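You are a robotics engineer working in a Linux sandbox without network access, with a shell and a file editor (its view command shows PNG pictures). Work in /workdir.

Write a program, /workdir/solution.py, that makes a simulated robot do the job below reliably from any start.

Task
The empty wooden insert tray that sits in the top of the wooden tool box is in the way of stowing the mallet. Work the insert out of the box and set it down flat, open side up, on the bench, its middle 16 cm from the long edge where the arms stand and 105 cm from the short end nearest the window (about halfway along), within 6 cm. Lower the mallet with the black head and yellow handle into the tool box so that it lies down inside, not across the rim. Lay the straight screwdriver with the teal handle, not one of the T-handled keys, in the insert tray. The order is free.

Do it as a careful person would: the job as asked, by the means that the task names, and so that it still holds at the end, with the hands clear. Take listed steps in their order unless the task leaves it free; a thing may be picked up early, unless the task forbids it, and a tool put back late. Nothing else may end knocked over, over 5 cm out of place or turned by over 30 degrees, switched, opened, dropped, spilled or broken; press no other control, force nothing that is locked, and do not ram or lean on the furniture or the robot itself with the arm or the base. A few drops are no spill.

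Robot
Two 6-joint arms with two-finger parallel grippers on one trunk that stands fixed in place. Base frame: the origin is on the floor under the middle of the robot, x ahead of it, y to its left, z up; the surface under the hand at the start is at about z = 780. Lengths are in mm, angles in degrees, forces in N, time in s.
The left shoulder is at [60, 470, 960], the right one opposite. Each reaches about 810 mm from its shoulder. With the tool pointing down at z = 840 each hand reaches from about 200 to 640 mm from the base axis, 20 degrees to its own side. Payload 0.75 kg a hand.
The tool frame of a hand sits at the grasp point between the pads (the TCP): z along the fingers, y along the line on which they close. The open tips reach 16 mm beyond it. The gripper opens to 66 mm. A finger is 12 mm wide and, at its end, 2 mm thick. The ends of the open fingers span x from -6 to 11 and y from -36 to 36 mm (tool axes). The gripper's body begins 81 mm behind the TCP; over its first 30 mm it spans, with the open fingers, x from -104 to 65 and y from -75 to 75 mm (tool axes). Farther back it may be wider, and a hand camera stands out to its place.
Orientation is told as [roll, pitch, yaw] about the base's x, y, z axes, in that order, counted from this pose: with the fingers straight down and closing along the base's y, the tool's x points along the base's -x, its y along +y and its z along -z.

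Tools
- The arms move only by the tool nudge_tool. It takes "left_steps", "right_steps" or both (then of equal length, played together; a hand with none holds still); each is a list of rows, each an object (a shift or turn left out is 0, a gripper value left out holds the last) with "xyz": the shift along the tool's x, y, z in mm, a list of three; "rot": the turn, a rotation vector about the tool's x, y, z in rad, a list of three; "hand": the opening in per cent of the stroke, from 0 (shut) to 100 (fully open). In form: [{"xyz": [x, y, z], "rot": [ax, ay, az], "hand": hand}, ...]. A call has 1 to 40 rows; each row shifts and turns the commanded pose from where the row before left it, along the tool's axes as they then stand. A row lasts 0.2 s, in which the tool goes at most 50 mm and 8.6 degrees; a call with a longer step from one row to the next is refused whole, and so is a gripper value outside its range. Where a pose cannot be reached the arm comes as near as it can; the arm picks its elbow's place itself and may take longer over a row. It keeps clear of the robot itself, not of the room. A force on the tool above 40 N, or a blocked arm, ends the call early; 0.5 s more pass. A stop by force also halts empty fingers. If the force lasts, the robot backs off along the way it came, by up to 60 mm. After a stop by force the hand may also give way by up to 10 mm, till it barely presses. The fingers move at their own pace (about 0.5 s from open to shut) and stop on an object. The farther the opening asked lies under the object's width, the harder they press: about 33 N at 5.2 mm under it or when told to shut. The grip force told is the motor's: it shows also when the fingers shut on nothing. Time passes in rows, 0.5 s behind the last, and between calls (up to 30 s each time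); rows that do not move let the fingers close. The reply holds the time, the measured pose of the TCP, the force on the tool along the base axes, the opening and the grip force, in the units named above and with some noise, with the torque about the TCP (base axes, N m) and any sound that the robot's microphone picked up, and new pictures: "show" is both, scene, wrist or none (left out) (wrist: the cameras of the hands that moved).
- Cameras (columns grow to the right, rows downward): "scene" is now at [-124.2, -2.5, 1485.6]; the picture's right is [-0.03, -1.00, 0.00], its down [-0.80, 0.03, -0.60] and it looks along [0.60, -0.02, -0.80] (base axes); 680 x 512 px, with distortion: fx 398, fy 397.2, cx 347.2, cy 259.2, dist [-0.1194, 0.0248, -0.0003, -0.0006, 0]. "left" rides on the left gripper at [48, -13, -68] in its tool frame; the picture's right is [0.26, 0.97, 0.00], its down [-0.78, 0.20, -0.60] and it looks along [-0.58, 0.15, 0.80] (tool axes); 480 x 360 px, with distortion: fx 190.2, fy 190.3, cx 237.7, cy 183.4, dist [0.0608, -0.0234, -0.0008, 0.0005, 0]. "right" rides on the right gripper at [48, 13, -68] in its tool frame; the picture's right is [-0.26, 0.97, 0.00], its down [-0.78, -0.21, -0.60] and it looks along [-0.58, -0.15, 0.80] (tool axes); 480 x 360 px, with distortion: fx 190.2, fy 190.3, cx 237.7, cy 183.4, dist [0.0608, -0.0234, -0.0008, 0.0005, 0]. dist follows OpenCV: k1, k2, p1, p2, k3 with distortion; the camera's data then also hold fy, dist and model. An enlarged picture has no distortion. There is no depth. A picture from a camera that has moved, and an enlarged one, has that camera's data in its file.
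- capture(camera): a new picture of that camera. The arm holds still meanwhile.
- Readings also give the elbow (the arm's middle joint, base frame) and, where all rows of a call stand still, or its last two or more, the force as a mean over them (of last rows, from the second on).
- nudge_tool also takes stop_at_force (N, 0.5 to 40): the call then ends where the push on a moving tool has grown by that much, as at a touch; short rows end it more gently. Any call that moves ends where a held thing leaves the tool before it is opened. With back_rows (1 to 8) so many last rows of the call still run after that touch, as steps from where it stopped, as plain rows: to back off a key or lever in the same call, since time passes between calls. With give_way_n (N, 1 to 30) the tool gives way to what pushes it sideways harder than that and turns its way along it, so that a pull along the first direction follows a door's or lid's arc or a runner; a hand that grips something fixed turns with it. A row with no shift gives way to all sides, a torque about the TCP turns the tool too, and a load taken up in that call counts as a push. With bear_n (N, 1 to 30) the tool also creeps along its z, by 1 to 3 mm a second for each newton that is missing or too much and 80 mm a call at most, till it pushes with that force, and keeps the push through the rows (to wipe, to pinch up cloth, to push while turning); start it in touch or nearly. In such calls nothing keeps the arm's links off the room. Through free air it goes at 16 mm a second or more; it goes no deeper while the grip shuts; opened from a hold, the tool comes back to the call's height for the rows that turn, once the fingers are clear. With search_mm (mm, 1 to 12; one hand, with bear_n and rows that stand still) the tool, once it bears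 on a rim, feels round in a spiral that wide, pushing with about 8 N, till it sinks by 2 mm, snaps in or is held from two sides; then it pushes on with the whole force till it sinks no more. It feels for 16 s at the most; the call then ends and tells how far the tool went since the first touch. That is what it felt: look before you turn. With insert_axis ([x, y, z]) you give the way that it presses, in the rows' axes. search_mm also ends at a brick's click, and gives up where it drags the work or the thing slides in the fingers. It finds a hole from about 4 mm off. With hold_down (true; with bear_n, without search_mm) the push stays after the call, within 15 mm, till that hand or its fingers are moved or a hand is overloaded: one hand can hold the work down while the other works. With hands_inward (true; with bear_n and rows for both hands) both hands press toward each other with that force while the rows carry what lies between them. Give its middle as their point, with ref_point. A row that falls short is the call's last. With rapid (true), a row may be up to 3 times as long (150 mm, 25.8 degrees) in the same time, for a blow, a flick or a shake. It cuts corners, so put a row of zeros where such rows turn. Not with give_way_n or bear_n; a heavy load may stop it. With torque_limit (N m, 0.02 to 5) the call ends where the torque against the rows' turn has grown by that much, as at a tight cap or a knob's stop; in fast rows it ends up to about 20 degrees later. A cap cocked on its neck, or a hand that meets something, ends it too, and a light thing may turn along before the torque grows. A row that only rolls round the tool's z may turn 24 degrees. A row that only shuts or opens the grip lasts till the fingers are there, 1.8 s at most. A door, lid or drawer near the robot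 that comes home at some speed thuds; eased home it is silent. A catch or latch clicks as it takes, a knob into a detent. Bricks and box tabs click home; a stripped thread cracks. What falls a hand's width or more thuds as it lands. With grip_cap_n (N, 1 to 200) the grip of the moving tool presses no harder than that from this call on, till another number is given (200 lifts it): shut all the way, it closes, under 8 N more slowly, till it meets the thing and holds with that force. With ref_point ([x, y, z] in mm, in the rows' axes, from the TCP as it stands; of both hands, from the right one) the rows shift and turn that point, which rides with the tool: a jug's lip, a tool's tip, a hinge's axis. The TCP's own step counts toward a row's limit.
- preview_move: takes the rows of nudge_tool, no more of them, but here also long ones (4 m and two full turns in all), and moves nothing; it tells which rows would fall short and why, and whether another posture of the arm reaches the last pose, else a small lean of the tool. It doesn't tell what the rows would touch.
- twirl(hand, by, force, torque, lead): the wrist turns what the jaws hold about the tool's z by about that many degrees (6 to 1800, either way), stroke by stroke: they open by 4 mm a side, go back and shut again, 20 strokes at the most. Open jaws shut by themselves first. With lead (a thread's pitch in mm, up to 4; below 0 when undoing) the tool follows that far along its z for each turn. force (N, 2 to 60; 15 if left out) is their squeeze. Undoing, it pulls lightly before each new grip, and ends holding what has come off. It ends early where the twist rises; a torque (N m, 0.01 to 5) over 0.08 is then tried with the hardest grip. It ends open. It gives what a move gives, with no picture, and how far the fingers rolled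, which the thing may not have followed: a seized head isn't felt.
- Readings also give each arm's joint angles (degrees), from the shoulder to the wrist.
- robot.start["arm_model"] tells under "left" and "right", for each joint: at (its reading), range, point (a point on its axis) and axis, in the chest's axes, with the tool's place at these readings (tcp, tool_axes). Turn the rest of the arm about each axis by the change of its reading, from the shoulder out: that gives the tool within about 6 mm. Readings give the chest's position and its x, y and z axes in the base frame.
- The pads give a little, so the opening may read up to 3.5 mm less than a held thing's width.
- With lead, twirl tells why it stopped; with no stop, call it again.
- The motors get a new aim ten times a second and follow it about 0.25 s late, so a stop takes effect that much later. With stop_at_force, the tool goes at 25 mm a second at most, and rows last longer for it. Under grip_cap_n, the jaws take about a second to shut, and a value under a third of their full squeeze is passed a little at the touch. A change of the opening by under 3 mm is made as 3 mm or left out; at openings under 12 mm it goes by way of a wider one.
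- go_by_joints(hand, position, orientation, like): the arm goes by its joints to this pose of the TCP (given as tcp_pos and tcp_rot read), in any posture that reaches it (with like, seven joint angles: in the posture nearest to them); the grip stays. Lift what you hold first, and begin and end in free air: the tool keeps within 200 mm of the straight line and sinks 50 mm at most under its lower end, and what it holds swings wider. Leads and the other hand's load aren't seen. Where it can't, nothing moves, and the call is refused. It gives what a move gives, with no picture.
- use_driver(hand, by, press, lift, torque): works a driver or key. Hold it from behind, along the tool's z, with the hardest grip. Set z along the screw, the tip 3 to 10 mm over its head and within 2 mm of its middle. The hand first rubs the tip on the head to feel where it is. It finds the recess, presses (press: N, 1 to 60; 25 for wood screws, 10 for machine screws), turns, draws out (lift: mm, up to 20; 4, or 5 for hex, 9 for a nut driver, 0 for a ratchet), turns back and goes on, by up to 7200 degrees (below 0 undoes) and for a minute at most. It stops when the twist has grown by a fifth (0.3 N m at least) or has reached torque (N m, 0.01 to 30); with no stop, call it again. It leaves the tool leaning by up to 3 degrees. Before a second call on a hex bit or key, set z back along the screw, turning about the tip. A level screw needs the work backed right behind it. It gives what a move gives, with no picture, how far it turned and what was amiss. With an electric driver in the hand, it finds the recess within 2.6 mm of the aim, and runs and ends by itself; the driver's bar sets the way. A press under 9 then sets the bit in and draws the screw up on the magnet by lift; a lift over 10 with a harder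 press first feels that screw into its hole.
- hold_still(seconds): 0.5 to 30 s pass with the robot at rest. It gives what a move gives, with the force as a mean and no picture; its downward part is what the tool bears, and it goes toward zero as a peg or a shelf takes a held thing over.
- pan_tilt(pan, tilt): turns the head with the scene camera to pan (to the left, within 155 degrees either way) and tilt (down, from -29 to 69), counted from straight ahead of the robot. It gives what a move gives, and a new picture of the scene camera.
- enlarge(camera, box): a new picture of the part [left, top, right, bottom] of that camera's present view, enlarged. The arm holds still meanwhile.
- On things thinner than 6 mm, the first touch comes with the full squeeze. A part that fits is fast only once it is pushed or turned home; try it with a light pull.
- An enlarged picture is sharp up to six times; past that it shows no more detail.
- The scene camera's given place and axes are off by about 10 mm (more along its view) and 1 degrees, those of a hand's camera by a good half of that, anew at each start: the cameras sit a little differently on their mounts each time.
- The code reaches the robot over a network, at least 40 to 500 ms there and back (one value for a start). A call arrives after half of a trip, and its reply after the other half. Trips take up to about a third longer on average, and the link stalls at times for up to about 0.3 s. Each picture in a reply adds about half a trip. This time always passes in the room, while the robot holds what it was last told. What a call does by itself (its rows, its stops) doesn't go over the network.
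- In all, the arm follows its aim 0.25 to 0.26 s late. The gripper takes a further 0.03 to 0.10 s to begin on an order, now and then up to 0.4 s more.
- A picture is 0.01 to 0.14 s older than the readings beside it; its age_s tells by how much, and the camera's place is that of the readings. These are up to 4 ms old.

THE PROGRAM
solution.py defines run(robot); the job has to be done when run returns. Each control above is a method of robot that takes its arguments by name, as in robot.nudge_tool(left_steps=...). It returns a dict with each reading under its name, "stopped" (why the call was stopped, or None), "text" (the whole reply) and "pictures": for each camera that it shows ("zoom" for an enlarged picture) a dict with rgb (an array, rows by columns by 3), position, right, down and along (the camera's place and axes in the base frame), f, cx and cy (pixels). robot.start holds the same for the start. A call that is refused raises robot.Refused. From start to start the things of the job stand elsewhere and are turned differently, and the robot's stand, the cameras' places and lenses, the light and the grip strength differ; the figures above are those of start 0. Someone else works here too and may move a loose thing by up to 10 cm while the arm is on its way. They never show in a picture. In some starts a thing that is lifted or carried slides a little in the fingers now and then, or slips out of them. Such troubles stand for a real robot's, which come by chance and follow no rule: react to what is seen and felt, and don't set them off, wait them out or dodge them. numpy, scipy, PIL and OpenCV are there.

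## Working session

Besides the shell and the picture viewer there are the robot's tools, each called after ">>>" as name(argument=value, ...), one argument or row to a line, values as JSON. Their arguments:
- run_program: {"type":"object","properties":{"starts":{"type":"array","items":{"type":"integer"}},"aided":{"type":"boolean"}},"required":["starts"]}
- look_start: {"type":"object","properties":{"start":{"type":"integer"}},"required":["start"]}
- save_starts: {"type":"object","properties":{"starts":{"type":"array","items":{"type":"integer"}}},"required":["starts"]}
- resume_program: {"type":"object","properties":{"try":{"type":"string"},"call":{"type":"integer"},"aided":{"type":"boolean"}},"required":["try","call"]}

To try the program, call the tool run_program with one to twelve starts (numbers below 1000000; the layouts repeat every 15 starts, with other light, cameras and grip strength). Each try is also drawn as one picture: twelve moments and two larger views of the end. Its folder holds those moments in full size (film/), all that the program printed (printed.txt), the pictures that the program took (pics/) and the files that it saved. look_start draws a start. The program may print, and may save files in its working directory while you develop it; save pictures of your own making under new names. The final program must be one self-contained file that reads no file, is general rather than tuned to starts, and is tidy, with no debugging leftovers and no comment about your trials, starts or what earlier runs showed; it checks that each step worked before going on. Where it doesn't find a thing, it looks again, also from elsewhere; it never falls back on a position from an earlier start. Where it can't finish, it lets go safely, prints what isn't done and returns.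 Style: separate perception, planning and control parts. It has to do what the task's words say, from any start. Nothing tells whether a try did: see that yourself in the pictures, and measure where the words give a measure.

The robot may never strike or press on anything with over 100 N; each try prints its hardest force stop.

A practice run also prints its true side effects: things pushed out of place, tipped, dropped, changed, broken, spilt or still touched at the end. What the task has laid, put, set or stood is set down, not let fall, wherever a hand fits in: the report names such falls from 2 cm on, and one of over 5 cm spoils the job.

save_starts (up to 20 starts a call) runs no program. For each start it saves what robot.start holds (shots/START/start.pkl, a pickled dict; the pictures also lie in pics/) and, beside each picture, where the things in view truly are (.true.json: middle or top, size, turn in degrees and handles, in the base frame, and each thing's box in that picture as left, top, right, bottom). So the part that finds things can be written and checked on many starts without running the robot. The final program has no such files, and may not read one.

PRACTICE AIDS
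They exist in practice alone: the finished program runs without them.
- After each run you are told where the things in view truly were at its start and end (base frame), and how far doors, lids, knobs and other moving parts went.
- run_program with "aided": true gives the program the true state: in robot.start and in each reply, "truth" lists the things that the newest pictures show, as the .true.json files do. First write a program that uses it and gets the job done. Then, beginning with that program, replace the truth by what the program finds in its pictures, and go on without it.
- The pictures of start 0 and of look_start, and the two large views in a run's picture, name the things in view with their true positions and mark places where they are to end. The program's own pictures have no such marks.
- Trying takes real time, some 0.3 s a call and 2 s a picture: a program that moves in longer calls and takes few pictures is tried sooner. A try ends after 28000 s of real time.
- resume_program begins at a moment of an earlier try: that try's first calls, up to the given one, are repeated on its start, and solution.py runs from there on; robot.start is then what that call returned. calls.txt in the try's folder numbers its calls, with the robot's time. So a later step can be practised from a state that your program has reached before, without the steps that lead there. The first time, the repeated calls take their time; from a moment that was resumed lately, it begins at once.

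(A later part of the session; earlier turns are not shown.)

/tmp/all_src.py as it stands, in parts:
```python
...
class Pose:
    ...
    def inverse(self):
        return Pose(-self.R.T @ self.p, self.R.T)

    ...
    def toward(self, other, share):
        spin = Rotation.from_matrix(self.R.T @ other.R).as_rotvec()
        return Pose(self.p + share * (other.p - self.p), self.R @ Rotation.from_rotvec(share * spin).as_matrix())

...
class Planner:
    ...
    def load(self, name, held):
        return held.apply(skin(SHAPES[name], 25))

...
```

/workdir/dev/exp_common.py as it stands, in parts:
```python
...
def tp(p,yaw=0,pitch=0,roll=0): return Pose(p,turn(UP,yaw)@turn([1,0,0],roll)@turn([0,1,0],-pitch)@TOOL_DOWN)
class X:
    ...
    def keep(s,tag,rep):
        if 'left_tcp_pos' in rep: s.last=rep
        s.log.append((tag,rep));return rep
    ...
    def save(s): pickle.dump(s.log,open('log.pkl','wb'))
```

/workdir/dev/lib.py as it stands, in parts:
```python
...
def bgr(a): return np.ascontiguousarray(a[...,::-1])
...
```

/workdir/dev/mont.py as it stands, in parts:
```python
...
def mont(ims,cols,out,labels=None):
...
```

```bash
cd /workdir; cat src/60_grasps.py; cat dev/lib.py dev/t8.py dev/t4.py dev/exp_common.py dev/build_exp.sh
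```

```text
# ----------------------------------------------------------------------------
# Planning: how to take each thing and where to put it
# ----------------------------------------------------------------------------

APPROACH = 45.0
LEAST_EASE = 0.25
SHAPES = {"box": BOX_BLOCKS, "tray": TRAY_BLOCKS, "mallet": MALLET_BLOCKS, "screwdriver": DRIVER_BLOCKS}
BENCH_BLOCK = Block((-2000, -2000, BENCH_Z - 100), (2000, 2000, BENCH_Z))


@dataclass
class Pick:
    """Grip at tool with the jaws coming in opened so far; the thing then has the pose held in the tool frame."""
    tool: Pose
    held: Pose
    opening: float
    rise: float
    cost: float

    @property
    def ready(self):
        return backed(self.tool, APPROACH)

    @property
    def lifted(self):
        return self.tool.shifted(self.rise * UP)


@dataclass
class Place:
    """Poses of the thing: above its place, and at rest."""
    above: Pose
    rest: Pose
    cost: float


class Scene:
    """Where the things are, as far as known."""

    def __init__(self):
        self.poses = {}
        self.bench = None

    def blocks(self, *left_out):
        return [block for name, pose in self.poses.items() if name not in left_out for block in placed(SHAPES[name], pose)]

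    def holds(self, case, point):
        """Whether a point lies over the inside of the box or the tray."""
        inner = BOX_INNER if case == "box" else TRAY_INNER
        return case in self.poses and bool((np.abs(self.poses[case].local(point)[:2]) < inner).all())

    @property
    def tray_goal(self):
        return self.bench.apply((GOAL_FROM_EDGE, GOAL_FROM_END, 0.0))

    def sort_blocks(self, name, at):
        """Splits what surrounds a thing at a place into walls, and surfaces that it may rest on."""
        walls, close = list(STAND_BLOCKS), [BENCH_BLOCK]
        for other, pose in self.poses.items():
            blocks = placed(SHAPES[other], pose)
            if other == name or (other, name) == ("screwdriver", "tray") and self.holds("tray", pose.p):
                continue
            if other in ("box", "tray") and self.holds(other, at.p):
                close.append(blocks.pop(0))
            walls += blocks
        return walls, close


def touching(tool, opening, height):
    """The tool moved up or down till its lowest fingertip is at that height."""
    return tool.shifted(UP * (height - tool.apply(fingertips(opening))[:, 2].min()))


def tray_picks(scene):
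    """Pinches on the middle of a wall, with the tool leaning along that wall."""
    tray = scene.poses["tray"]
    rise = 45.0
    if scene.holds("box", tray.p):
        rise = max(rise, BENCH_Z + BOX_HEIGHT + 18 - tray.p[2])
    for side, flip, pitch in itertools.product(range(4), (0, 180), range(-35, 36, 5)):
        middle = direction(90 * side) * (TRAY_HALF[side % 2] - TRAY_WALL / 2)
        tool = touching(leaning_tool(middle, 90 * side + 90 + flip, pitch), 0, TRAY_WALL + 1)
        pinch = tool.p + tool.R[:, 2] * (tool.p[2] - 17) / -tool.R[2, 2]
        tool = tool.shifted((middle - pinch) * [1, 1, 0])
        yield Pick(tray @ tool, tool.inverse(), 40.0, rise, 0.003 * abs(pitch) + 0.03 * (side % 2 == 0))


def tray_places(scene, held):
    goal, yaw = scene.tray_goal, scene.bench.yaw
    offsets = [(x, y) for x in (-25, -12, 0, 12, 25) for y in (-15, 0, 12, 24, 34) if np.hypot(x, y) < 36]
    for (x, y), quarter, skew in itertools.product(offsets, range(4), (0, -8, 8)):
        rest = Pose(goal + scene.bench.R @ (x, y, 0), turn(UP, yaw + 90 * quarter + skew))
        yield Place(rest.shifted(70 * UP), rest, (np.hypot(x, y) / 60) ** 2 + 0.01 * abs(skew))


def mallet_picks(scene):
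    """Pinches on the shaft near the mallet's balance point."""
    mallet = scene.poses["mallet"]
    level = Pose(mallet.p, turn(UP, mallet.yaw) @ turn([0, 1, 0], -np.degrees(np.arcsin(mallet.R[2, 0]))))
    rise = 35.0
    for along, flip, pitch, depth in itertools.product((58, 68, 80), (0, 180), range(-35, 36, 5), (-2, 5)):
        tool = backed(leaning_tool((along, 0, 0), flip, pitch), depth)
        cost = 0.004 * abs(pitch) + 0.007 * abs(along - 60) + 0.012 * depth
        yield Pick(level @ tool, (mallet.inverse() @ level @ tool).inverse(), 60.0, rise, cost)


def mallet_places(scene, held):
    """Lengthwise in the box; where the reach is short the head dips in first."""
    box = scene.poses["box"]
    middle = (CAP[1] - HEAD_RADIUS) / 2
    for end, shift, across, dip, skew in itertools.product((90, -90), (0, 8, -8), (0, -10), (0, 10, 20, 30), (0, -6, 6)):
        head = direction(end) * shift + (across, 0, 0) - direction(end + skew) * middle
        rest = box @ lying_mallet(head[0], head[1], end + skew, BOX_FLOOR)
        above = Pose(rest.p, rest.R @ turn([0, 1, 0], -dip - MALLET_DROOP))
        above.p[2] = box.p[2] + BOX_HEIGHT + HEAD_RADIUS + 25
        yield Place(above, rest, 0.004 * (abs(shift) + abs(across) + dip + 2 * abs(skew)))


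def mallet_rests(scene, held):
    """Places on the bench to the side of the box, for taking the mallet anew."""
    box = scene.poses["box"]
    for x, y, yaw in itertools.product((420, 470), (-150, -190), (0, 180)):
        rest = lying_mallet(x, box.p[1] - BOX_HALF[1] + y, yaw)
        rest = rest.shifted(-direction(yaw) * 100)
        yield Place(rest.shifted(50 * UP), rest, 0.0)


def driver_picks(scene):
    """Pinches on the handle; jaws that come in askew turn the screwdriver as they shut."""
    driver = scene.poses["screwdriver"]
    floor = driver.p[2] - HANDLE[2]
    for along, flip, pitch, roll, skew in itertools.product(
            (6, -18, 22), (0, 180), range(-40, 41, 10), (0, -10, 10, -18, 18), (0, -15, 15, -30, 30)):
        point = driver.apply((along, 0, 0))
        opening = 46.0 if roll == 0 else 36.0
        tool = touching(leaning_tool(point, driver.yaw + flip + skew, pitch, roll), opening, floor + 1)
        pinch = tool.p + tool.R[:, 2] * (tool.p[2] - point[2]) / -tool.R[2, 2] + 3 * tool.R[:, 0]
        tool = tool.shifted((point - pinch) * [1, 1, 0])
        turned = Pose(point - direction(driver.yaw + skew) * along, turn(UP, driver.yaw + skew))
        cost = 0.003 * abs(pitch) + 0.0009 * roll ** 2 + 0.00025 * skew ** 2 + 0.004 * abs(along - 6)
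        yield Pick(tool, tool.inverse() @ turned, opening, 30.0, cost)


def driver_places(scene, held):
    tray = scene.poses["tray"]
    middle = (BLADE[1] + HANDLE[0]) / 2
    for yaw, shift in itertools.product(range(0, 360, 15), (0, 15, -15)):
        origin = direction(yaw) * (shift - middle)
        rest = tray @ lying_driver(origin[0], origin[1], yaw, TRAY_WALL)
        yield Place(rest.shifted(55 * UP), rest, 0.003 * abs(shift) + 0.001 * abs(wrap(yaw - 45, 90)))


class Planner:
    """Chooses grips, places, viewpoints and routes for one arm."""

    def __init__(self, kinematics, scene):
        self.kinematics, self.scene = kinematics, scene

    def load(self, name, held):
        return held.apply(skin(SHAPES[name], 25))

    def pick_ease(self, name, pick, wanted):
        walls, close = self.scene.sort_blocks(name, self.scene.poses[name])
        close += placed(SHAPES[name], self.scene.poses[name])
        room = Room(self.kinematics, walls, close, pick.opening)
        if name == "tray" and self.scene.holds("box", self.scene.poses["tray"].p):
            room.close += room.walls[len(STAND_BLOCKS):]
            room.walls = [wall.grown(-14) for wall in room.walls]
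        return room.ease([pick.ready, pick.tool, pick.lifted], wanted)

    def best_place(self, name, held, places, limit=np.inf, near=None):
        """The place with the lowest price, and that price; lack of room counts toward it."""
        best, load, grip = None, self.load(name, held), held.inverse()
        rooms = {}
        options = sorted(places(self.scene, held), key=lambda place: place.cost)
        for place in options:
            cost = place.cost + (0.0 if near is None else 0.002 * near.gap(place.above @ grip)[1])
            if cost >= limit:
                continue
            key = tuple(self.scene.holds(case, place.rest.p) for case in ("box", "tray"))
            if key not in rooms:
                rooms[key] = Room(self.kinematics, *self.scene.sort_blocks(name, place.rest), 36.0, load)
            wanted = max(LEAST_EASE, 1 + cost - limit)
            ease = rooms[key].ease([place.above @ grip, place.rest @ grip], wanted)
            if ease > wanted:
                best, limit = place, cost + 1 - ease
        return best, limit

    def best_pick(self, name, picks, places, near=None):
        """The grip that best serves both taking the thing and putting it in one of the places, or None."""
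        options = []
        reach_only = Room(self.kinematics, [])
        for pick in picks(self.scene):
            reach = min(1.0, reach_only.reach(Track([pick.ready, pick.tool, pick.lifted], 100.0)).min())
            cost = pick.cost + (0.0 if near is None else 0.01 * sum(near.gap(pick.tool)))
            if reach > LEAST_EASE:
                options.append((cost + 1 - reach, cost, pick))
        best, limit, tried = None, np.inf, 0
        for bound, cost, pick in sorted(options, key=lambda option: option[0]):
            if bound >= limit or (tried > 12 and best):
                break
            ease = self.pick_ease(name, pick, max(LEAST_EASE, 1 + cost - limit))
            if ease <= LEAST_EASE or cost + 1 - ease >= limit:
                continue
            tried += 1
            place, price = self.best_place(name, pick.held, places, limit - (cost + 1 - ease))
            if place:
                best, limit = pick, cost + 1 - ease + price
        return best, limit


import glob,pickle,sys,json
sys.path.insert(0,'/workdir/dev')
from mont import mont
_src=''.join(open(f).read() for f in sorted(glob.glob('/workdir/src/*.py')))
open('/tmp/all_src.py','w').write(_src)
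exec(compile(_src,'/tmp/all_src.py','exec'))
np.set_printoptions(precision=1,suppress=True,linewidth=200)
def bgr(a): return np.ascontiguousarray(a[...,::-1])
def draw(view,sets,scale=1,gain=1.0):
    im=cv2.resize(bgr(np.clip(view.rgb*gain,0,255).astype(np.uint8)),None,fx=scale,fy=scale,interpolation=cv2.INTER_CUBIC)
    for pts,col in sets:
        for u,v in (view.project(np.reshape(pts,(-1,3)))+0.5)*scale-0.5:
            if abs(u)<5000 and abs(v)<5000: cv2.circle(im,(int(round(u)),int(round(v))),0 if scale<2 else 1,col,-1)
    return im
def read_pose(rep,h): return Pose(rep[h+'_tcp_pos'],Rotation.from_euler('xyz',rep[h+'_tcp_rot'],degrees=True).as_matrix()@TOOL_DOWN)
def truth_of(things,T=None):
    T={} if T is None else T
    for t in things:
        if 'centre' in t or t['name']=='stone workbench':T[t['name']]=t
    return T
def shot_truth(i):
    T={}
    for c in ['scene','left','right']: truth_of(json.load(open(f'/workdir/shots/{i}/pics/000_{c}.true.json'))['things'],T)
    return T
def true_scene(T):
    s=Scene();b=T['wooden tool box'];t=T['tool tray']
    s.poses['box']=Pose.flat(*b['centre'][:2],780,b['yaw']+90)@Pose((-7,0,0));s.poses['tray']=Pose.flat(*t['centre'][:2],t['centre'][2]-14,t['yaw']+90)
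    if 'rubber mallet' in T:
        m=T['rubber mallet'];c=np.array(m['centre'])+direction(m['yaw'])*130.5;s.poses['mallet']=lying_mallet(c[0],c[1],m['yaw']+180,m['foot_top_z'][0])
    if 'teal screwdriver' in T:
        m=T['teal screwdriver'];c=np.array(m['centre'])-direction(m['yaw'])*42.5;s.poses['screwdriver']=lying_driver(c[0],c[1],m['yaw'],m['foot_top_z'][0])
    w=T['stone workbench']['top'];s.bench=Pose.flat(w[0]-610,w[1]-1060,780,0)
    return s
def desc(tool):
    z=tool.R[:,2];return f"{tool.p} xyaw {heading(tool.R[:,0]):.0f} tilt {np.degrees(np.arccos(-z[2])):.0f} to {heading(-z):.0f}"
from lib import *
import time
for i in range(15):
    st=pickle.load(open(f'shots/{i}/start.pkl','rb'));s=true_scene(shot_truth(i))
    for name,h,picks,places in(('tray','left',tray_picks,tray_places),('mallet','right',mallet_picks,mallet_places),('screwdriver','left',driver_picks,driver_places)):
        t0=time.time();P=Planner(Kinematics(st,h),s)
        pick,price=P.best_pick(name,picks,places)
        if pick is None: print(i,name,'NONE',round(time.time()-t0,1));s.poses[name]=Pose(s.tray_goal) if name=='tray' else s.poses[name];continue
        place,pp=P.best_place(name,pick.held,places)
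        print(i,name[:4],f'{price:.2f} pe {P.pick_ease(name,pick,-9):.2f} le {1+place.cost-pp:.2f}',desc(pick.tool),'->',desc(place.rest@pick.held.inverse()),(place.rest.p-s.tray_goal)[:2] if name=='tray' else f'c{place.cost:.2f}',round(time.time()-t0,1))
        s.poses[name]=place.rest
from lib import *
groups=[]
for run in('004_start0','004_start4'):
    L=pickle.load(open(f'runs/{run}/log.pkl','rb'))
    reps=[r for t,r in L if t in('w100','w65','w35')]
    for h in('left','right'): groups.append((h,reps))
for i in range(1,20):
    if i==4:continue
    r=pickle.load(open(f'shots/{i}/start.pkl','rb'))
    for h in('left','right'): groups.append((h,[r]))
def tv(rep,h):
    v=View(rep['pictures'][h]);v.pose=read_pose(rep,h).inverse()@v.told;v.w=rep[h+'_gripper_width'];return v
G=[(h,[tv(r,h) for r in reps]) for h,reps in groups]
def pieces(sh,h,w):
    xa,za,xb,xe,xk,xd,xc,yc,dy,th=sh;zb=za
    near=-1 if h=='left' else 1
    g=w/2+dy;E=[]
    for s in(-1,1):
        E.append((((xa,s*g,za),(xb,s*g,zb)),2));E.append((((xb,s*g,zb),(xk,s*g,-20)),4))
    E.append((((xa,near*(g+th),za),(xc,near*(g+yc),-5)),3));E.append((((xa,-near*g,za),(xd,-near*g,-5)),3))
    out=[]
    for (a,b),n in E:
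        a=np.array(a);b=np.array(b)
        out.append(a+((np.arange(n)[:,None]+np.linspace(.08,.92,7))/n)[...,None]*(b-a))
    return np.concatenate(out)
sh=np.array([9,15,-3,0,-8,13,13,10,0,1.5]);sh0=sh.copy()
X=np.zeros((len(G),6));S=np.array([4,4,4,.5,.5,.5])
for it in range(5):
    obs=[];scs=[]
    for k,(h,vs) in enumerate(G):
        x,sc,cov=fit_edges([(v,(lambda x,v=v:v.pose.nudged(x).local(pieces(sh,h,v.w)))) for v in vs],S,200);X[k]=x;scs.append(sc)
        for v in vs:
            uv=v.pixels(v.pose.nudged(x).local(pieces(sh,h,v.w)));n=unit(uv[:,-1]-uv[:,0])@np.array([[0,1.],[-1,0]])
            pl,st=edge_candidates(v,uv,n,8);j=np.argmax(st*np.exp(-.5*(pl/4)**2),1);pl=pl[np.arange(len(j)),j];st=st[np.arange(len(j)),j]
            obs.append((k,h,v,uv[:,3]+n*pl[:,None],n,st*(abs(pl)<8)))
    def res(z):
        s=z[:10];Y=z[10:].reshape(-1,6)
        return np.concatenate([((v.pixels(v.pose.nudged(Y[k]).local(pieces(s,h,v.w)[:,3]))-u)*n).sum(1)*w/0.7 for k,h,v,u,n,w in obs]+[(Y/S).ravel(),(s-sh0)/np.array([5,2,5,5,5,5,5,5,.3,.5])])
    from scipy.sparse import lil_matrix
    z0=np.r_[sh,X.ravel()];M=lil_matrix((len(res(z0)),len(z0)));r=0
    for k,h,v,u,n,w in obs: M[r:r+len(w),:10]=1;M[r:r+len(w),10+6*k:16+6*k]=1;r+=len(w)
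    for j in range(X.size):M[r+j,10+j]=1
    M[r+X.size:,:10]=1
    o=least_squares(res,z0,jac_sparsity=M,loss='soft_l1',max_nfev=25)
    sh=o.x[:10];X=o.x[10:].reshape(-1,6)
    print(np.round(sh,2),np.mean(scs),np.min(scs),X.mean(0),X.std(0))
print(X[:,:3].T,np.round(scs,2))
ims=[]
for k in (0,1,2,3,6,7,10,11):
    h,vs=G[k];v=vs[0];p=v.pose;v.pose=p.nudged(X[k]);ims.append(draw(v,[(pieces(sh,h,v.w),(0,255,0))],1,1.3))
mont(ims,4,'view/a.png')
import pickle
np.set_printoptions(precision=1,suppress=True,linewidth=200)
def rd(rep,h): return Pose(rep[h+'_tcp_pos'],Rotation.from_euler('xyz',rep[h+'_tcp_rot'],degrees=True).as_matrix()@TOOL_DOWN)
def tp(p,yaw=0,pitch=0,roll=0): return Pose(p,turn(UP,yaw)@turn([1,0,0],roll)@turn([0,1,0],-pitch)@TOOL_DOWN)
class X:
    def __init__(s,robot):
        s.r=robot;s.last=robot.start;s.log=[('start',robot.start)];s.cmd={h:rd(s.last,h) for h in('left','right')};s.k={h:Kinematics(robot.start,h) for h in s.cmd}
    def keep(s,tag,rep):
        if 'left_tcp_pos' in rep: s.last=rep
        s.log.append((tag,rep));return rep
    def go(s,h,T,tag='go',mm=25,deg=6,hand=None,rest=0,**kw):
        a=s.cmd[h];d,g=a.gap(T);n=int(min(40-rest,max(1,np.ceil(d/mm),np.ceil(g/deg))));rows=[];prev=a
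        for i in range(n):
            b=a.toward(T,(i+1)/n);st=prev.inverse()@b;prev=b
            rows.append({'xyz':st.p.tolist(),'rot':Rotation.from_matrix(st.R).as_rotvec().tolist()})
            if hand is not None: rows[-1]['hand']=hand
        rep=s.keep(tag,s.r.nudge_tool(**{h+'_steps':rows+[{}]*rest},**kw));s.cmd[h]=T
        if rep['stopped']:
            m=rd(rep,h);u=np.clip((m.p-a.p)@(T.p-a.p)/max(d*d,1e-6),0,1);s.cmd[h]=a.toward(T,u)
        s.show(h,tag);return rep
    def hold(s,h,t):
        s.keep('hold',s.r.hold_still(seconds=t));s.show(h,'hold')
    def show(s,h,tag):
        rep=s.last;m=rd(rep,h);c=s.cmd[h]
        print(tag,h[0],'t',rep['time'],'cmd',c.p,'err',m.p-c.p,Rotation.from_matrix(m.R@c.R.T).as_rotvec(degrees=True),'sp %.0f'%s.k[h].spare(c),'F',rep[h+'_force'],'w',rep[h+'_gripper_width'],rep[h+'_grasp_force'],(rep['stopped'] or '')[:70])
    def tr(s,name):
        for t in s.last.get('truth',[]):
            if t['name']==name and 'centre' in t: print('   truth',name,t['centre'],t['yaw'],t['tilt'],t['foot_top_z']);return t
    def save(s): pickle.dump(s.log,open('log.pkl','wb'))
cat src/*.py dev/exp_common.py $1 > solution.py
```

View /workdir/start0/pics/000_scene.png

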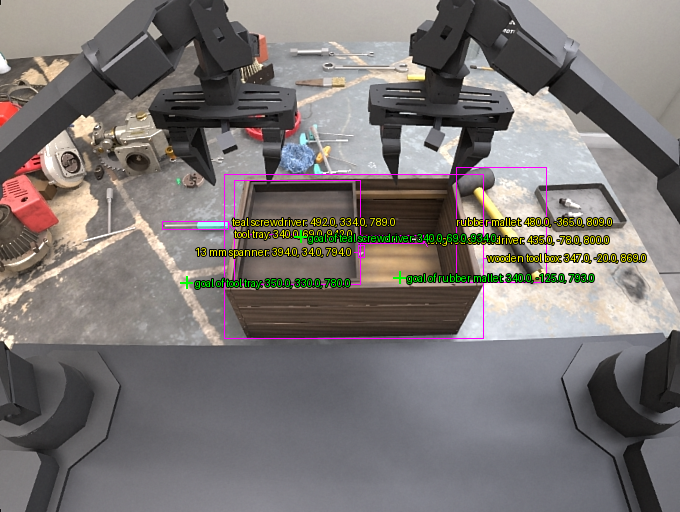

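```bash
cd /workdir; ls runs runs/*; cat dev/mont.py dev/t3.py dev/t2.py; python -c "
import json
print(json.dumps(json.load(open('shots/0/pics/000_scene.true.json')))[:3500])"
```

```text
runs:
002_start0
003_start0
004_start0
004_start4
005_start0

runs/002_start0:
calls.txt
film
film.png
log.pkl
pics
printed.txt
solution.py

runs/003_start0:
calls.txt
film
film.png
pics
printed.txt
solution.py

runs/004_start0:
calls.txt
film
film.png
log.pkl
pics
printed.txt
solution.py

runs/004_start4:
calls.txt
film
film.png
log.pkl
pics
printed.txt
solution.py

runs/005_start0:
calls.txt
film
film.png
log.pkl
pics
printed.txt
solution.py
import sys,cv2,numpy as np
def mont(ims,cols,out,labels=None):
    h=max(i.shape[0] for i in ims);w=max(i.shape[1] for i in ims)
    rows=(len(ims)+cols-1)//cols
    M=np.zeros((rows*h,cols*w,3),np.uint8)
    for k,i in enumerate(ims):
        i=i.copy()
        if i.ndim==2:i=cv2.cvtColor(i,cv2.COLOR_GRAY2BGR)
        if labels: cv2.putText(i,str(labels[k]),(5,18),0,0.55,(0,255,255),2)
        M[k//cols*h:k//cols*h+i.shape[0],k%cols*w:k%cols*w+i.shape[1]]=i
    cv2.imwrite(out,M)
if __name__=='__main__':
    out=sys.argv[1];cols=int(sys.argv[2]);fs=sys.argv[3:]
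    mont([cv2.imread(f) for f in fs],cols,out,[f[-24:] for f in fs])
from lib import *
L=pickle.load(open('runs/004_start0/log.pkl','rb'))
reps=[r for t,r in L if t.startswith('w')]
def tv(rep,h):
    v=View(rep['pictures'][h]);v.pose=read_pose(rep,h).inverse()@v.told;return v
v=tv(reps[0],'left');print(v.pose)
def aty(v,px,y):
    r=v.rays(px);return v.pose.p+r*(y-v.pose.p[1])/r[1]
for px in [(187,128),(185,148),(100,310)]: print(px,aty(v,px,-33))
for px in [(313,159),(305,175),(335,305),(440,280)]: print(px,aty(v,px,33))
v=tv(reps[0],'right');print(v.pose)
for px in [(303,129),(303,150),(410,340)]: print(px,aty(v,px,33))
for px in [(168,163),(174,177),(130,350)]: print(px,aty(v,px,-33))
ims=[]
for h in('left','right'):
    for r in reps[:2]:
        ims.append(cv2.resize(bgr((255*(r['pictures'][h]['rgb']/255.)**0.5).astype(np.uint8)),None,fx=2,fy=2,interpolation=cv2.INTER_CUBIC))
mont(ims[::2],2,'view/a.png')
from lib import *
def truth(i):
    T={}
    for c in ['scene','left','right']:
        for t in json.load(open(f'shots/{i}/pics/000_{c}.true.json'))['things']:
            if 'centre' in t:T[t['name']]=t
    return T
ims=[]
for i in range(20):
    rep=pickle.load(open(f'shots/{i}/start.pkl','rb'));T=truth(i)
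    b=T['wooden tool box'];t=T['tool tray']
    box=Pose.flat(*b['centre'][:2],780,b['yaw']+90)@Pose((-7,0,0));tray=Pose.flat(*t['centre'][:2],928,t['yaw']+90)
    blocks=placed(BOX_BLOCKS,box)+placed(TRAY_BLOCKS,tray)
    pieces=np.concatenate([box.apply(edge_pieces(BOX_EDGES,40)),tray.apply(edge_pieces(TRAY_EDGES,40))])
    out=[]
    for c in ['scene','left','right']:
        p=rep['pictures'][c];h=c if c!='scene' else None;scr=[]
        if h:
            Tp=read_pose(rep,h);w=33
            scr=placed([Block((-8-k*3.5,s*(w-2),18-k*20),(12+k*3.5,s*(w+5+k*5),-2-k*20)) for s in(-1,1) for k in range(5)],Tp)
        v=View(p,scr);org=Tp if h else v.told;rel=org.inverse()@v.told
        vis=visible_pieces(v,pieces,Pose(),blocks)
        if len(vis)<10: continue
        x,sc,cov=fit_edges([(v,lambda x:(org@Pose.small(x)@rel).local(vis))],[8,8,8,3,3,3] if h else [10,10,20,1,1,1],400)
        v.pose=org@Pose.small(x)@rel
        out.append(f'{c} {x} {sc:.2f}')
        if h and i<6: ims.append(draw(v,[(vis,(0,255,0))],1,1.3))
    print(i,*out)
mont(ims,4,'view/a.png')
{"time_s": 0.0, "things": [{"name": "tool tray", "centre": [340.0, 69.0, 942.0], "size": [196.0, 224.0, 28.0], "yaw": -90.0, "tilt": 0, "foot_top_z": [928.0, 956.0], "box": [234, 180, 360, 284]}, {"name": "stone workbench", "top": [800.0, 340.0, 780.0], "size": [2060.0, 1160.0], "yaw": -90.0}, {"name": "rubber mallet", "centre": [480.0, -365.0, 809.0], "size": [319.0, 101.0, 58.0], "yaw": 20.0, "tilt": 0, "foot_top_z": [780.0, 838.0], "handles": [[386.0, -399.0, 795.0]], "box": [456, 167, 546, 282]}, {"name": "wooden tool box", "centre": [347.0, -20.0, 869.0], "size": [400.0, 264.0, 178.0], "yaw": -90.0, "tilt": 0, "foot_top_z": [780.0, 958.0], "box": [224, 174, 483, 338]}, {"name": "teal screwdriver", "centre":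 [492.0, 334.0, 789.0], "size": [155.0, 18.0, 17.0], "yaw": 89.0, "tilt": 0, "foot_top_z": [780.0, 797.0], "box": [162, 221, 228, 229]}, {"name": "tool tray", "top": [340.0, 69.0, 934.0], "size": [170.0, 200.0], "yaw": -90.0}, {"name": "adjustable spanner", "centre": [259.0, -85.0, 798.0], "size": [208.0, 56.0, 15.0], "yaw": -89.0, "tilt": 0, "foot_top_z": [790.0, 805.0], "handles": [[259.0, -48.0, 795.0]]}, {"name": "long T-handle hex key", "centre": [324.0, 50.0, 795.0], "size": [140.0, 68.0, 14.0], "yaw": -96.0, "tilt": 2, "foot_top_z": [786.0, 804.0]}, {"name": "13 mm spanner", "centre": [394.0, 34.0, 794.0], "size": [166.0, 30.0, 8.0], "yaw": -78.0, "tilt": 0, "foot_top_z": [790.0, 798.0], "box": [358, 245, 364, 257]}, {"name": "long red screwdriver", "centre": [435.0, -78.0, 800.0], "size": [205.0, 20.0, 19.0], "yaw": -91.0, "tilt": 0, "foot_top_z": [790.0, 809.0], "box": [358, 235, 423, 243]}]}
```

>>> save_starts(
  starts=[20,21,22,23,24,25,26,27,28,29,30,31,32,33,34,35,36,37,38,39],
)

```text
shots/20: start.pkl, pics/000_scene.true.json, pics/000_right.true.json, pics/000_left.true.json
shots/21: start.pkl, pics/000_scene.true.json, pics/000_right.true.json, pics/000_left.true.json
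shots/22: start.pkl, pics/000_scene.true.json, pics/000_right.true.json, pics/000_left.true.json
shots/23: start.pkl, pics/000_scene.true.json, pics/000_right.true.json, pics/000_left.true.json
shots/24: start.pkl, pics/000_scene.true.json, pics/000_right.true.json, pics/000_left.true.json
shots/25: start.pkl, pics/000_scene.true.json, pics/000_right.true.json, pics/000_left.true.json
shots/26: start.pkl, pics/000_scene.true.json, pics/000_right.true.json, pics/000_left.true.json
shots/27: start.pkl, pics/000_scene.true.json, pics/000_right.true.json, pics/000_left.true.json
shots/28: start.pkl, pics/000_scene.true.json, pics/000_right.true.json, pics/000_left.true.json
shots/29: start.pkl, pics/000_scene.true.json, pics/000_right.true.json, pics/000_left.true.json
shots/30: start.pkl, pics/000_scene.true.json, pics/000_right.true.json, pics/000_left.true.json
shots/31: start.pkl, pics/000_scene.true.json, pics/000_right.true.json, pics/000_left.true.json
shots/32: start.pkl, pics/000_scene.true.json, pics/000_right.true.json, pics/000_left.true.json
shots/33: start.pkl, pics/000_scene.true.json, pics/000_right.true.json, pics/000_left.true.json
shots/34: start.pkl, pics/000_scene.true.json, pics/000_right.true.json, pics/000_left.true.json
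shots/35: start.pkl, pics/000_scene.true.json, pics/000_right.true.json, pics/000_left.true.json
shots/36: start.pkl, pics/000_scene.true.json, pics/000_right.true.json, pics/000_left.true.json
shots/37: start.pkl, pics/000_scene.true.json, pics/000_right.true.json, pics/000_left.true.json
shots/38: start.pkl, pics/000_scene.true.json, pics/000_right.true.json, pics/000_left.true.json
shots/39: start.pkl, pics/000_scene.true.json, pics/000_right.true.json, pics/000_left.true.json
```

```bash
cd /workdir; cat > dev/e2.py <<'EOF'
def run(robot):
    x=X(robot)
    try:
        def both(L,R,hand=None,**kw):
            rows={}
            n=16
            for h,T in(('left',L),('right',R)):
                a=x.cmd[h];prev=a;rr=[]
                for i in range(n):
                    b=a.toward(T,(i+1)/n);st=prev.inverse()@b;prev=b
                    rr.append({'xyz':st.p.tolist(),'rot':Rotation.from_matrix(st.R).as_rotvec().tolist()})
                rows[h+'_steps']=rr;x.cmd[h]=T
            return robot.nudge_tool(**rows,**kw)
        x.keep('park',both(tp((300,520,1150)),tp((300,-520,1150))))
        for w in(100,50):
            x.keep('w%d'%w,robot.nudge_tool(left_steps=[{'hand':w},{},{}],right_steps=[{'hand':w},{},{}],show='wrist'))
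        for p,t in((0,50),(-38,42),(38,42)):
            x.keep('pan%d'%p,robot.pan_tilt(pan=p,tilt=t))
    finally: x.save()
EOF
sed -i "s/,'sp %.0f'%s.k\[h\].spare(c)//" dev/exp_common.py; sh dev/build_exp.sh dev/e2.py; python -c "import solution"
```

```text
(no output)
```

>>> run_program(
  starts=[1,2,3,5,7,8],
  aided=true,
)

```text
start 1: the program ran to its end; ended at 12 s after 6 calls; force stops 0; side effects: none; picture: runs/007_start1/film.png
truly, at the start (base frame, mm): tool tray middle [390.0, 69.0, 942.0], turned -90.0 degrees; stone workbench top [850.0, 340.0, 780.0], turned -90.0 degrees; rubber mallet middle [711.0, -275.0, 809.0], turned -140.0 degrees; wooden tool box middle [397.0, -20.0, 869.0], turned -90.0 degrees; teal screwdriver middle [588.0, 289.0, 789.0], turned 91.0 degrees; tool tray top [390.0, 69.0, 934.0], turned -90.0 degrees; adjustable spanner middle [309.0, -85.0, 798.0], turned -89.0 degrees; long T-handle hex key middle [374.0, 50.0, 795.0], turned -96.0 degrees; 13 mm spanner middle [444.0, 34.0, 794.0], turned -78.0 degrees; long red screwdriver middle [485.0, -78.0, 800.0], turned -91.0 degrees
truly, at the end (base frame, mm): tool tray middle [390.0, 69.0, 942.0], turned -90.0 degrees; stone workbench top [850.0, 340.0, 780.0], turned -90.0 degrees; rubber mallet middle [711.0, -275.0, 809.0], turned -140.0 degrees; wooden tool box middle [397.0, -20.0, 869.0], turned -90.0 degrees; teal screwdriver middle [588.0, 289.0, 789.0], turned 91.0 degrees; tool tray top [390.0, 69.0, 934.0], turned -90.0 degrees; clutch rotor middle [475.0, 725.0, 840.0], turned to -0.0 degrees (shut 0.0, open 360.0); primer bulb middle [445.0, 788.0, 873.0], slid to -0.0 (shut 0.0, open 6.0); stripped engine middle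 [501.0, 747.0, 844.0], turned -90.0 degrees; choke lever middle [487.0, 821.0, 893.0], turned to 0.0 degrees (shut 0.0, open 60.0); spark plug middle [558.0, -558.0, 791.0], turned -78.0 degrees
truly, parts that move: clutch rotor turns from 0 (shut) to 360 (open) degrees: -0 at the start, -0 to -0 on the way, -0 at the end; primer bulb slides from 0 (shut) to 6 (open) mm: -0 at the start, -0 to -0 on the way, -0 at the end; choke lever turns from 0 (shut) to 60 (open) degrees: 0 at the start, 0 to 0 on the way, 0 at the end

start 2: the program ran to its end; ended at 11 s after 6 calls; force stops 0; side effects: none; picture: runs/007_start2/film.png
truly, at the start (base frame, mm): tool tray middle [390.0, 119.0, 942.0], turned -90.0 degrees; stone workbench top [850.0, 390.0, 780.0], turned -90.0 degrees; rubber mallet middle [598.0, -301.0, 809.0], turned -2.0 degrees; wooden tool box middle [397.0, 30.0, 869.0], turned -90.0 degrees; teal screwdriver middle [647.0, 315.0, 789.0], turned 168.0 degrees; tool tray top [390.0, 119.0, 934.0], turned -90.0 degrees; adjustable spanner middle [309.0, -35.0, 798.0], turned -89.0 degrees; long T-handle hex key middle [374.0, 100.0, 795.0], turned -96.0 degrees; 13 mm spanner middle [444.0, 84.0, 794.0], turned -78.0 degrees; long red screwdriver middle [485.0, -28.0, 800.0], turned -91.0 degrees
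truly, at the end (base frame, mm): tool tray middle [390.0, 119.0, 942.0], turned -90.0 degrees; stone workbench top [850.0, 390.0, 780.0], turned -90.0 degrees; rubber mallet middle [598.0, -301.0, 809.0], turned -2.0 degrees; wooden tool box middle [397.0, 30.0, 869.0], turned -90.0 degrees; teal screwdriver middle [647.0, 315.0, 789.0], turned 168.0 degrees; tool tray top [390.0, 119.0, 934.0], turned -90.0 degrees; clutch rotor middle [475.0, 775.0, 840.0], turned to -0.0 degrees (shut 0.0, open 360.0); primer bulb middle [445.0, 837.0, 873.0], slid to -0.0 (shut 0.0, open 6.0); spark plug middle [558.0, -509.0, 791.0], turned -78.0 degrees
truly, parts that move: clutch rotor turns from 0 (shut) to 360 (open) degrees: -0 at the start, -0 to -0 on the way, -0 at the end; primer bulb slides from 0 (shut) to 6 (open) mm: -0 at the start, -0 to -0 on the way, -0 at the end

start 3: the program ran to its end; ended at 12 s after 6 calls; force stops 0; side effects: none; picture: runs/007_start3/film.png
truly, at the start (base frame, mm): tool tray middle [340.0, 69.0, 942.0], turned -90.0 degrees; stone workbench top [800.0, 340.0, 780.0], turned -90.0 degrees; rubber mallet middle [561.0, -301.0, 809.0], turned -177.0 degrees; wooden tool box middle [347.0, -20.0, 869.0], turned -90.0 degrees; teal screwdriver middle [621.0, 245.0, 789.0], turned -6.0 degrees; tool tray top [340.0, 69.0, 934.0], turned -90.0 degrees; adjustable spanner middle [259.0, -85.0, 798.0], turned -89.0 degrees; long red screwdriver middle [435.0, -78.0, 800.0], turned -91.0 degrees; 13 mm spanner middle [394.0, 34.0, 794.0], turned -78.0 degrees
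truly, at the end (base frame, mm): tool tray middle [340.0, 69.0, 942.0], turned -90.0 degrees; stone workbench top [800.0, 340.0, 780.0], turned -90.0 degrees; rubber mallet middle [561.0, -301.0, 809.0], turned -177.0 degrees; wooden tool box middle [347.0, -20.0, 869.0], turned -90.0 degrees; teal screwdriver middle [621.0, 245.0, 789.0], turned -6.0 degrees; tool tray top [340.0, 69.0, 934.0], turned -90.0 degrees; clutch rotor middle [425.0, 725.0, 840.0], turned to -0.0 degrees (shut 0.0, open 360.0); primer bulb middle [395.0, 788.0, 873.0], slid to -0.0 (shut 0.0, open 6.0); stripped engine middle [451.0, 747.0, 844.0], turned -90.0 degrees; choke lever middle [437.0, 821.0, 893.0], turned to 0.0 degrees (shut 0.0, open 60.0); spark plug middle [508.0, -558.0, 791.0], turned -78.0 degrees; short T-spanner middle [544.0, 560.0, 786.0], turned 18.0 degrees; spark plug middle [547.0, -568.0, 790.0], turned -107.0 degrees; steel parts tray middle [540.0, -590.0, 791.0], turned -86.0 degrees
truly, parts that move: clutch rotor turns from 0 (shut) to 360 (open) degrees: -0 at the start, -0 to -0 on the way, -0 at the end; primer bulb slides from 0 (shut) to 6 (open) mm: -0 at the start, -0 to -0 on the way, -0 at the end; choke lever turns from 0 (shut) to 60 (open) degrees: 0 at the start, 0 to 0 on the way, 0 at the end

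start 5: the program ran to its end; ended at 14 s after 6 calls; force stops 0; side effects: none; picture: runs/007_start5/film.png
truly, at the start (base frame, mm): tool tray middle [333.0, 65.0, 942.0], turned -90.0 degrees; stone workbench top [800.0, 340.0, 780.0], turned -90.0 degrees; rubber mallet middle [575.0, -387.0, 809.0], turned -12.0 degrees; wooden tool box middle [340.0, -24.0, 869.0], turned -90.0 degrees; teal screwdriver middle [529.0, 300.0, 789.0], turned -115.0 degrees; tool tray top [333.0, 65.0, 934.0], turned -90.0 degrees; adjustable spanner middle [252.0, -89.0, 798.0], turned -89.0 degrees; long T-handle hex key middle [317.0, 46.0, 795.0], turned -96.0 degrees; 13 mm spanner middle [387.0, 30.0, 794.0], turned -78.0 degrees; long red screwdriver middle [428.0, -82.0, 800.0], turned -91.0 degrees
truly, at the end (base frame, mm): tool tray middle [333.0, 65.0, 942.0], turned -90.0 degrees; stone workbench top [800.0, 340.0, 780.0], turned -90.0 degrees; rubber mallet middle [575.0, -387.0, 809.0], turned -12.0 degrees; wooden tool box middle [340.0, -24.0, 869.0], turned -90.0 degrees; teal screwdriver middle [529.0, 300.0, 789.0], turned -115.0 degrees; tool tray top [333.0, 65.0, 934.0], turned -90.0 degrees; clutch rotor middle [425.0, 725.0, 840.0], turned to -0.0 degrees (shut 0.0, open 360.0); primer bulb middle [395.0, 788.0, 873.0], slid to -0.0 (shut 0.0, open 6.0); stripped engine middle [451.0, 747.0, 844.0], turned -90.0 degrees; spark plug middle [508.0, -558.0, 791.0], turned -78.0 degrees; choke lever middle [437.0, 821.0, 893.0], turned to 0.0 degrees (shut 0.0, open 60.0); short T-spanner middle [544.0, 560.0, 786.0], turned 18.0 degrees; spark plug middle [547.0, -568.0, 790.0], turned -107.0 degrees; steel parts tray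 middle [540.0, -590.0, 791.0], turned -86.0 degrees
truly, parts that move: clutch rotor turns from 0 (shut) to 360 (open) degrees: -0 at the start, -0 to -0 on the way, -0 at the end; primer bulb slides from 0 (shut) to 6 (open) mm: -0 at the start, -0 to -0 on the way, -0 at the end; choke lever turns from 0 (shut) to 60 (open) degrees: 0 at the start, 0 to 0 on the way, 0 at the end

start 7: the program ran to its end; ended at 15 s after 6 calls; force stops 0; side effects: none; picture: runs/007_start7/film.png
truly, at the start (base frame, mm): tool tray middle [440.0, 69.0, 942.0], turned -90.0 degrees; stone workbench top [900.0, 340.0, 780.0], turned -90.0 degrees; rubber mallet middle [570.0, -310.0, 809.0], turned -177.0 degrees; wooden tool box middle [447.0, -20.0, 869.0], turned -90.0 degrees; teal screwdriver middle [636.0, 349.0, 789.0], turned 68.0 degrees; tool tray top [440.0, 69.0, 934.0], turned -90.0 degrees; adjustable spanner middle [359.0, -85.0, 798.0], turned -89.0 degrees; 13 mm spanner middle [494.0, 34.0, 794.0], turned -78.0 degrees; long red screwdriver middle [535.0, -78.0, 800.0], turned -91.0 degrees
truly, at the end (base frame, mm): tool tray middle [440.0, 69.0, 942.0], turned -90.0 degrees; stone workbench top [900.0, 340.0, 780.0], turned -90.0 degrees; rubber mallet middle [570.0, -310.0, 809.0], turned -177.0 degrees; wooden tool box middle [447.0, -20.0, 869.0], turned -90.0 degrees; teal screwdriver middle [636.0, 349.0, 789.0], turned 68.0 degrees; tool tray top [440.0, 69.0, 934.0], turned -90.0 degrees; primer bulb middle [495.0, 788.0, 873.0], slid to -0.0 (shut 0.0, open 6.0); clutch rotor middle [525.0, 725.0, 840.0], turned to -0.0 degrees (shut 0.0, open 360.0)
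truly, parts that move: primer bulb slides from 0 (shut) to 6 (open) mm: -0 at the start, -0 to -0 on the way, -0 at the end; clutch rotor turns from 0 (shut) to 360 (open) degrees: -0 at the start, -0 to -0 on the way, -0 at the end

start 8: the program ran to its end; ended at 12 s after 6 calls; force stops 0; side effects: none; picture: runs/007_start8/film.png
truly, at the start (base frame, mm): tool tray middle [390.0, 119.0, 942.0], turned -90.0 degrees; stone workbench top [850.0, 390.0, 780.0], turned -90.0 degrees; rubber mallet middle [706.0, -123.0, 809.0], turned -173.0 degrees; wooden tool box middle [397.0, 30.0, 869.0], turned -90.0 degrees; teal screwdriver middle [575.0, 345.0, 789.0], turned -95.0 degrees; tool tray top [390.0, 119.0, 934.0], turned -90.0 degrees; 13 mm spanner middle [444.0, 84.0, 794.0], turned -78.0 degrees; adjustable spanner middle [309.0, -35.0, 798.0], turned -89.0 degrees; long red screwdriver middle [485.0, -28.0, 800.0], turned -91.0 degrees
truly, at the end (base frame, mm): tool tray middle [390.0, 119.0, 942.0], turned -90.0 degrees; stone workbench top [850.0, 390.0, 780.0], turned -90.0 degrees; rubber mallet middle [706.0, -123.0, 809.0], turned -173.0 degrees; wooden tool box middle [397.0, 30.0, 869.0], turned -90.0 degrees; teal screwdriver middle [575.0, 345.0, 789.0], turned -95.0 degrees; tool tray top [390.0, 119.0, 934.0], turned -90.0 degrees; clutch rotor middle [475.0, 775.0, 840.0], turned to -0.0 degrees (shut 0.0, open 360.0); primer bulb middle [445.0, 838.0, 873.0], slid to -0.0 (shut 0.0, open 6.0); spark plug middle [558.0, -508.0, 791.0], turned -78.0 degrees
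truly, parts that move: primer bulb slides from 0 (shut) to 6 (open) mm: -0 at the start, -0 to -0 on the way, -0 at the end; clutch rotor turns from 0 (shut) to 360 (open) degrees: -0 at the start, -0 to -0 on the way, -0 at the end
```

```bash
cd /workdir; cat > dev/t9.py <<'EOF'
from lib import *
ims=[];lab=[]
for s in (1,7,8):
    L=dict(pickle.load(open(f'runs/007_start{s}/log.pkl','rb')))
    for k in('pan38','pan0','pan-38'): ims.append(bgr(L[k]['pictures']['scene']['rgb']));lab.append(f'{s} {k}')
mont(ims,3,'view/a.png',lab)
EOF
python dev/t9.py
```

```text
(no output)
```

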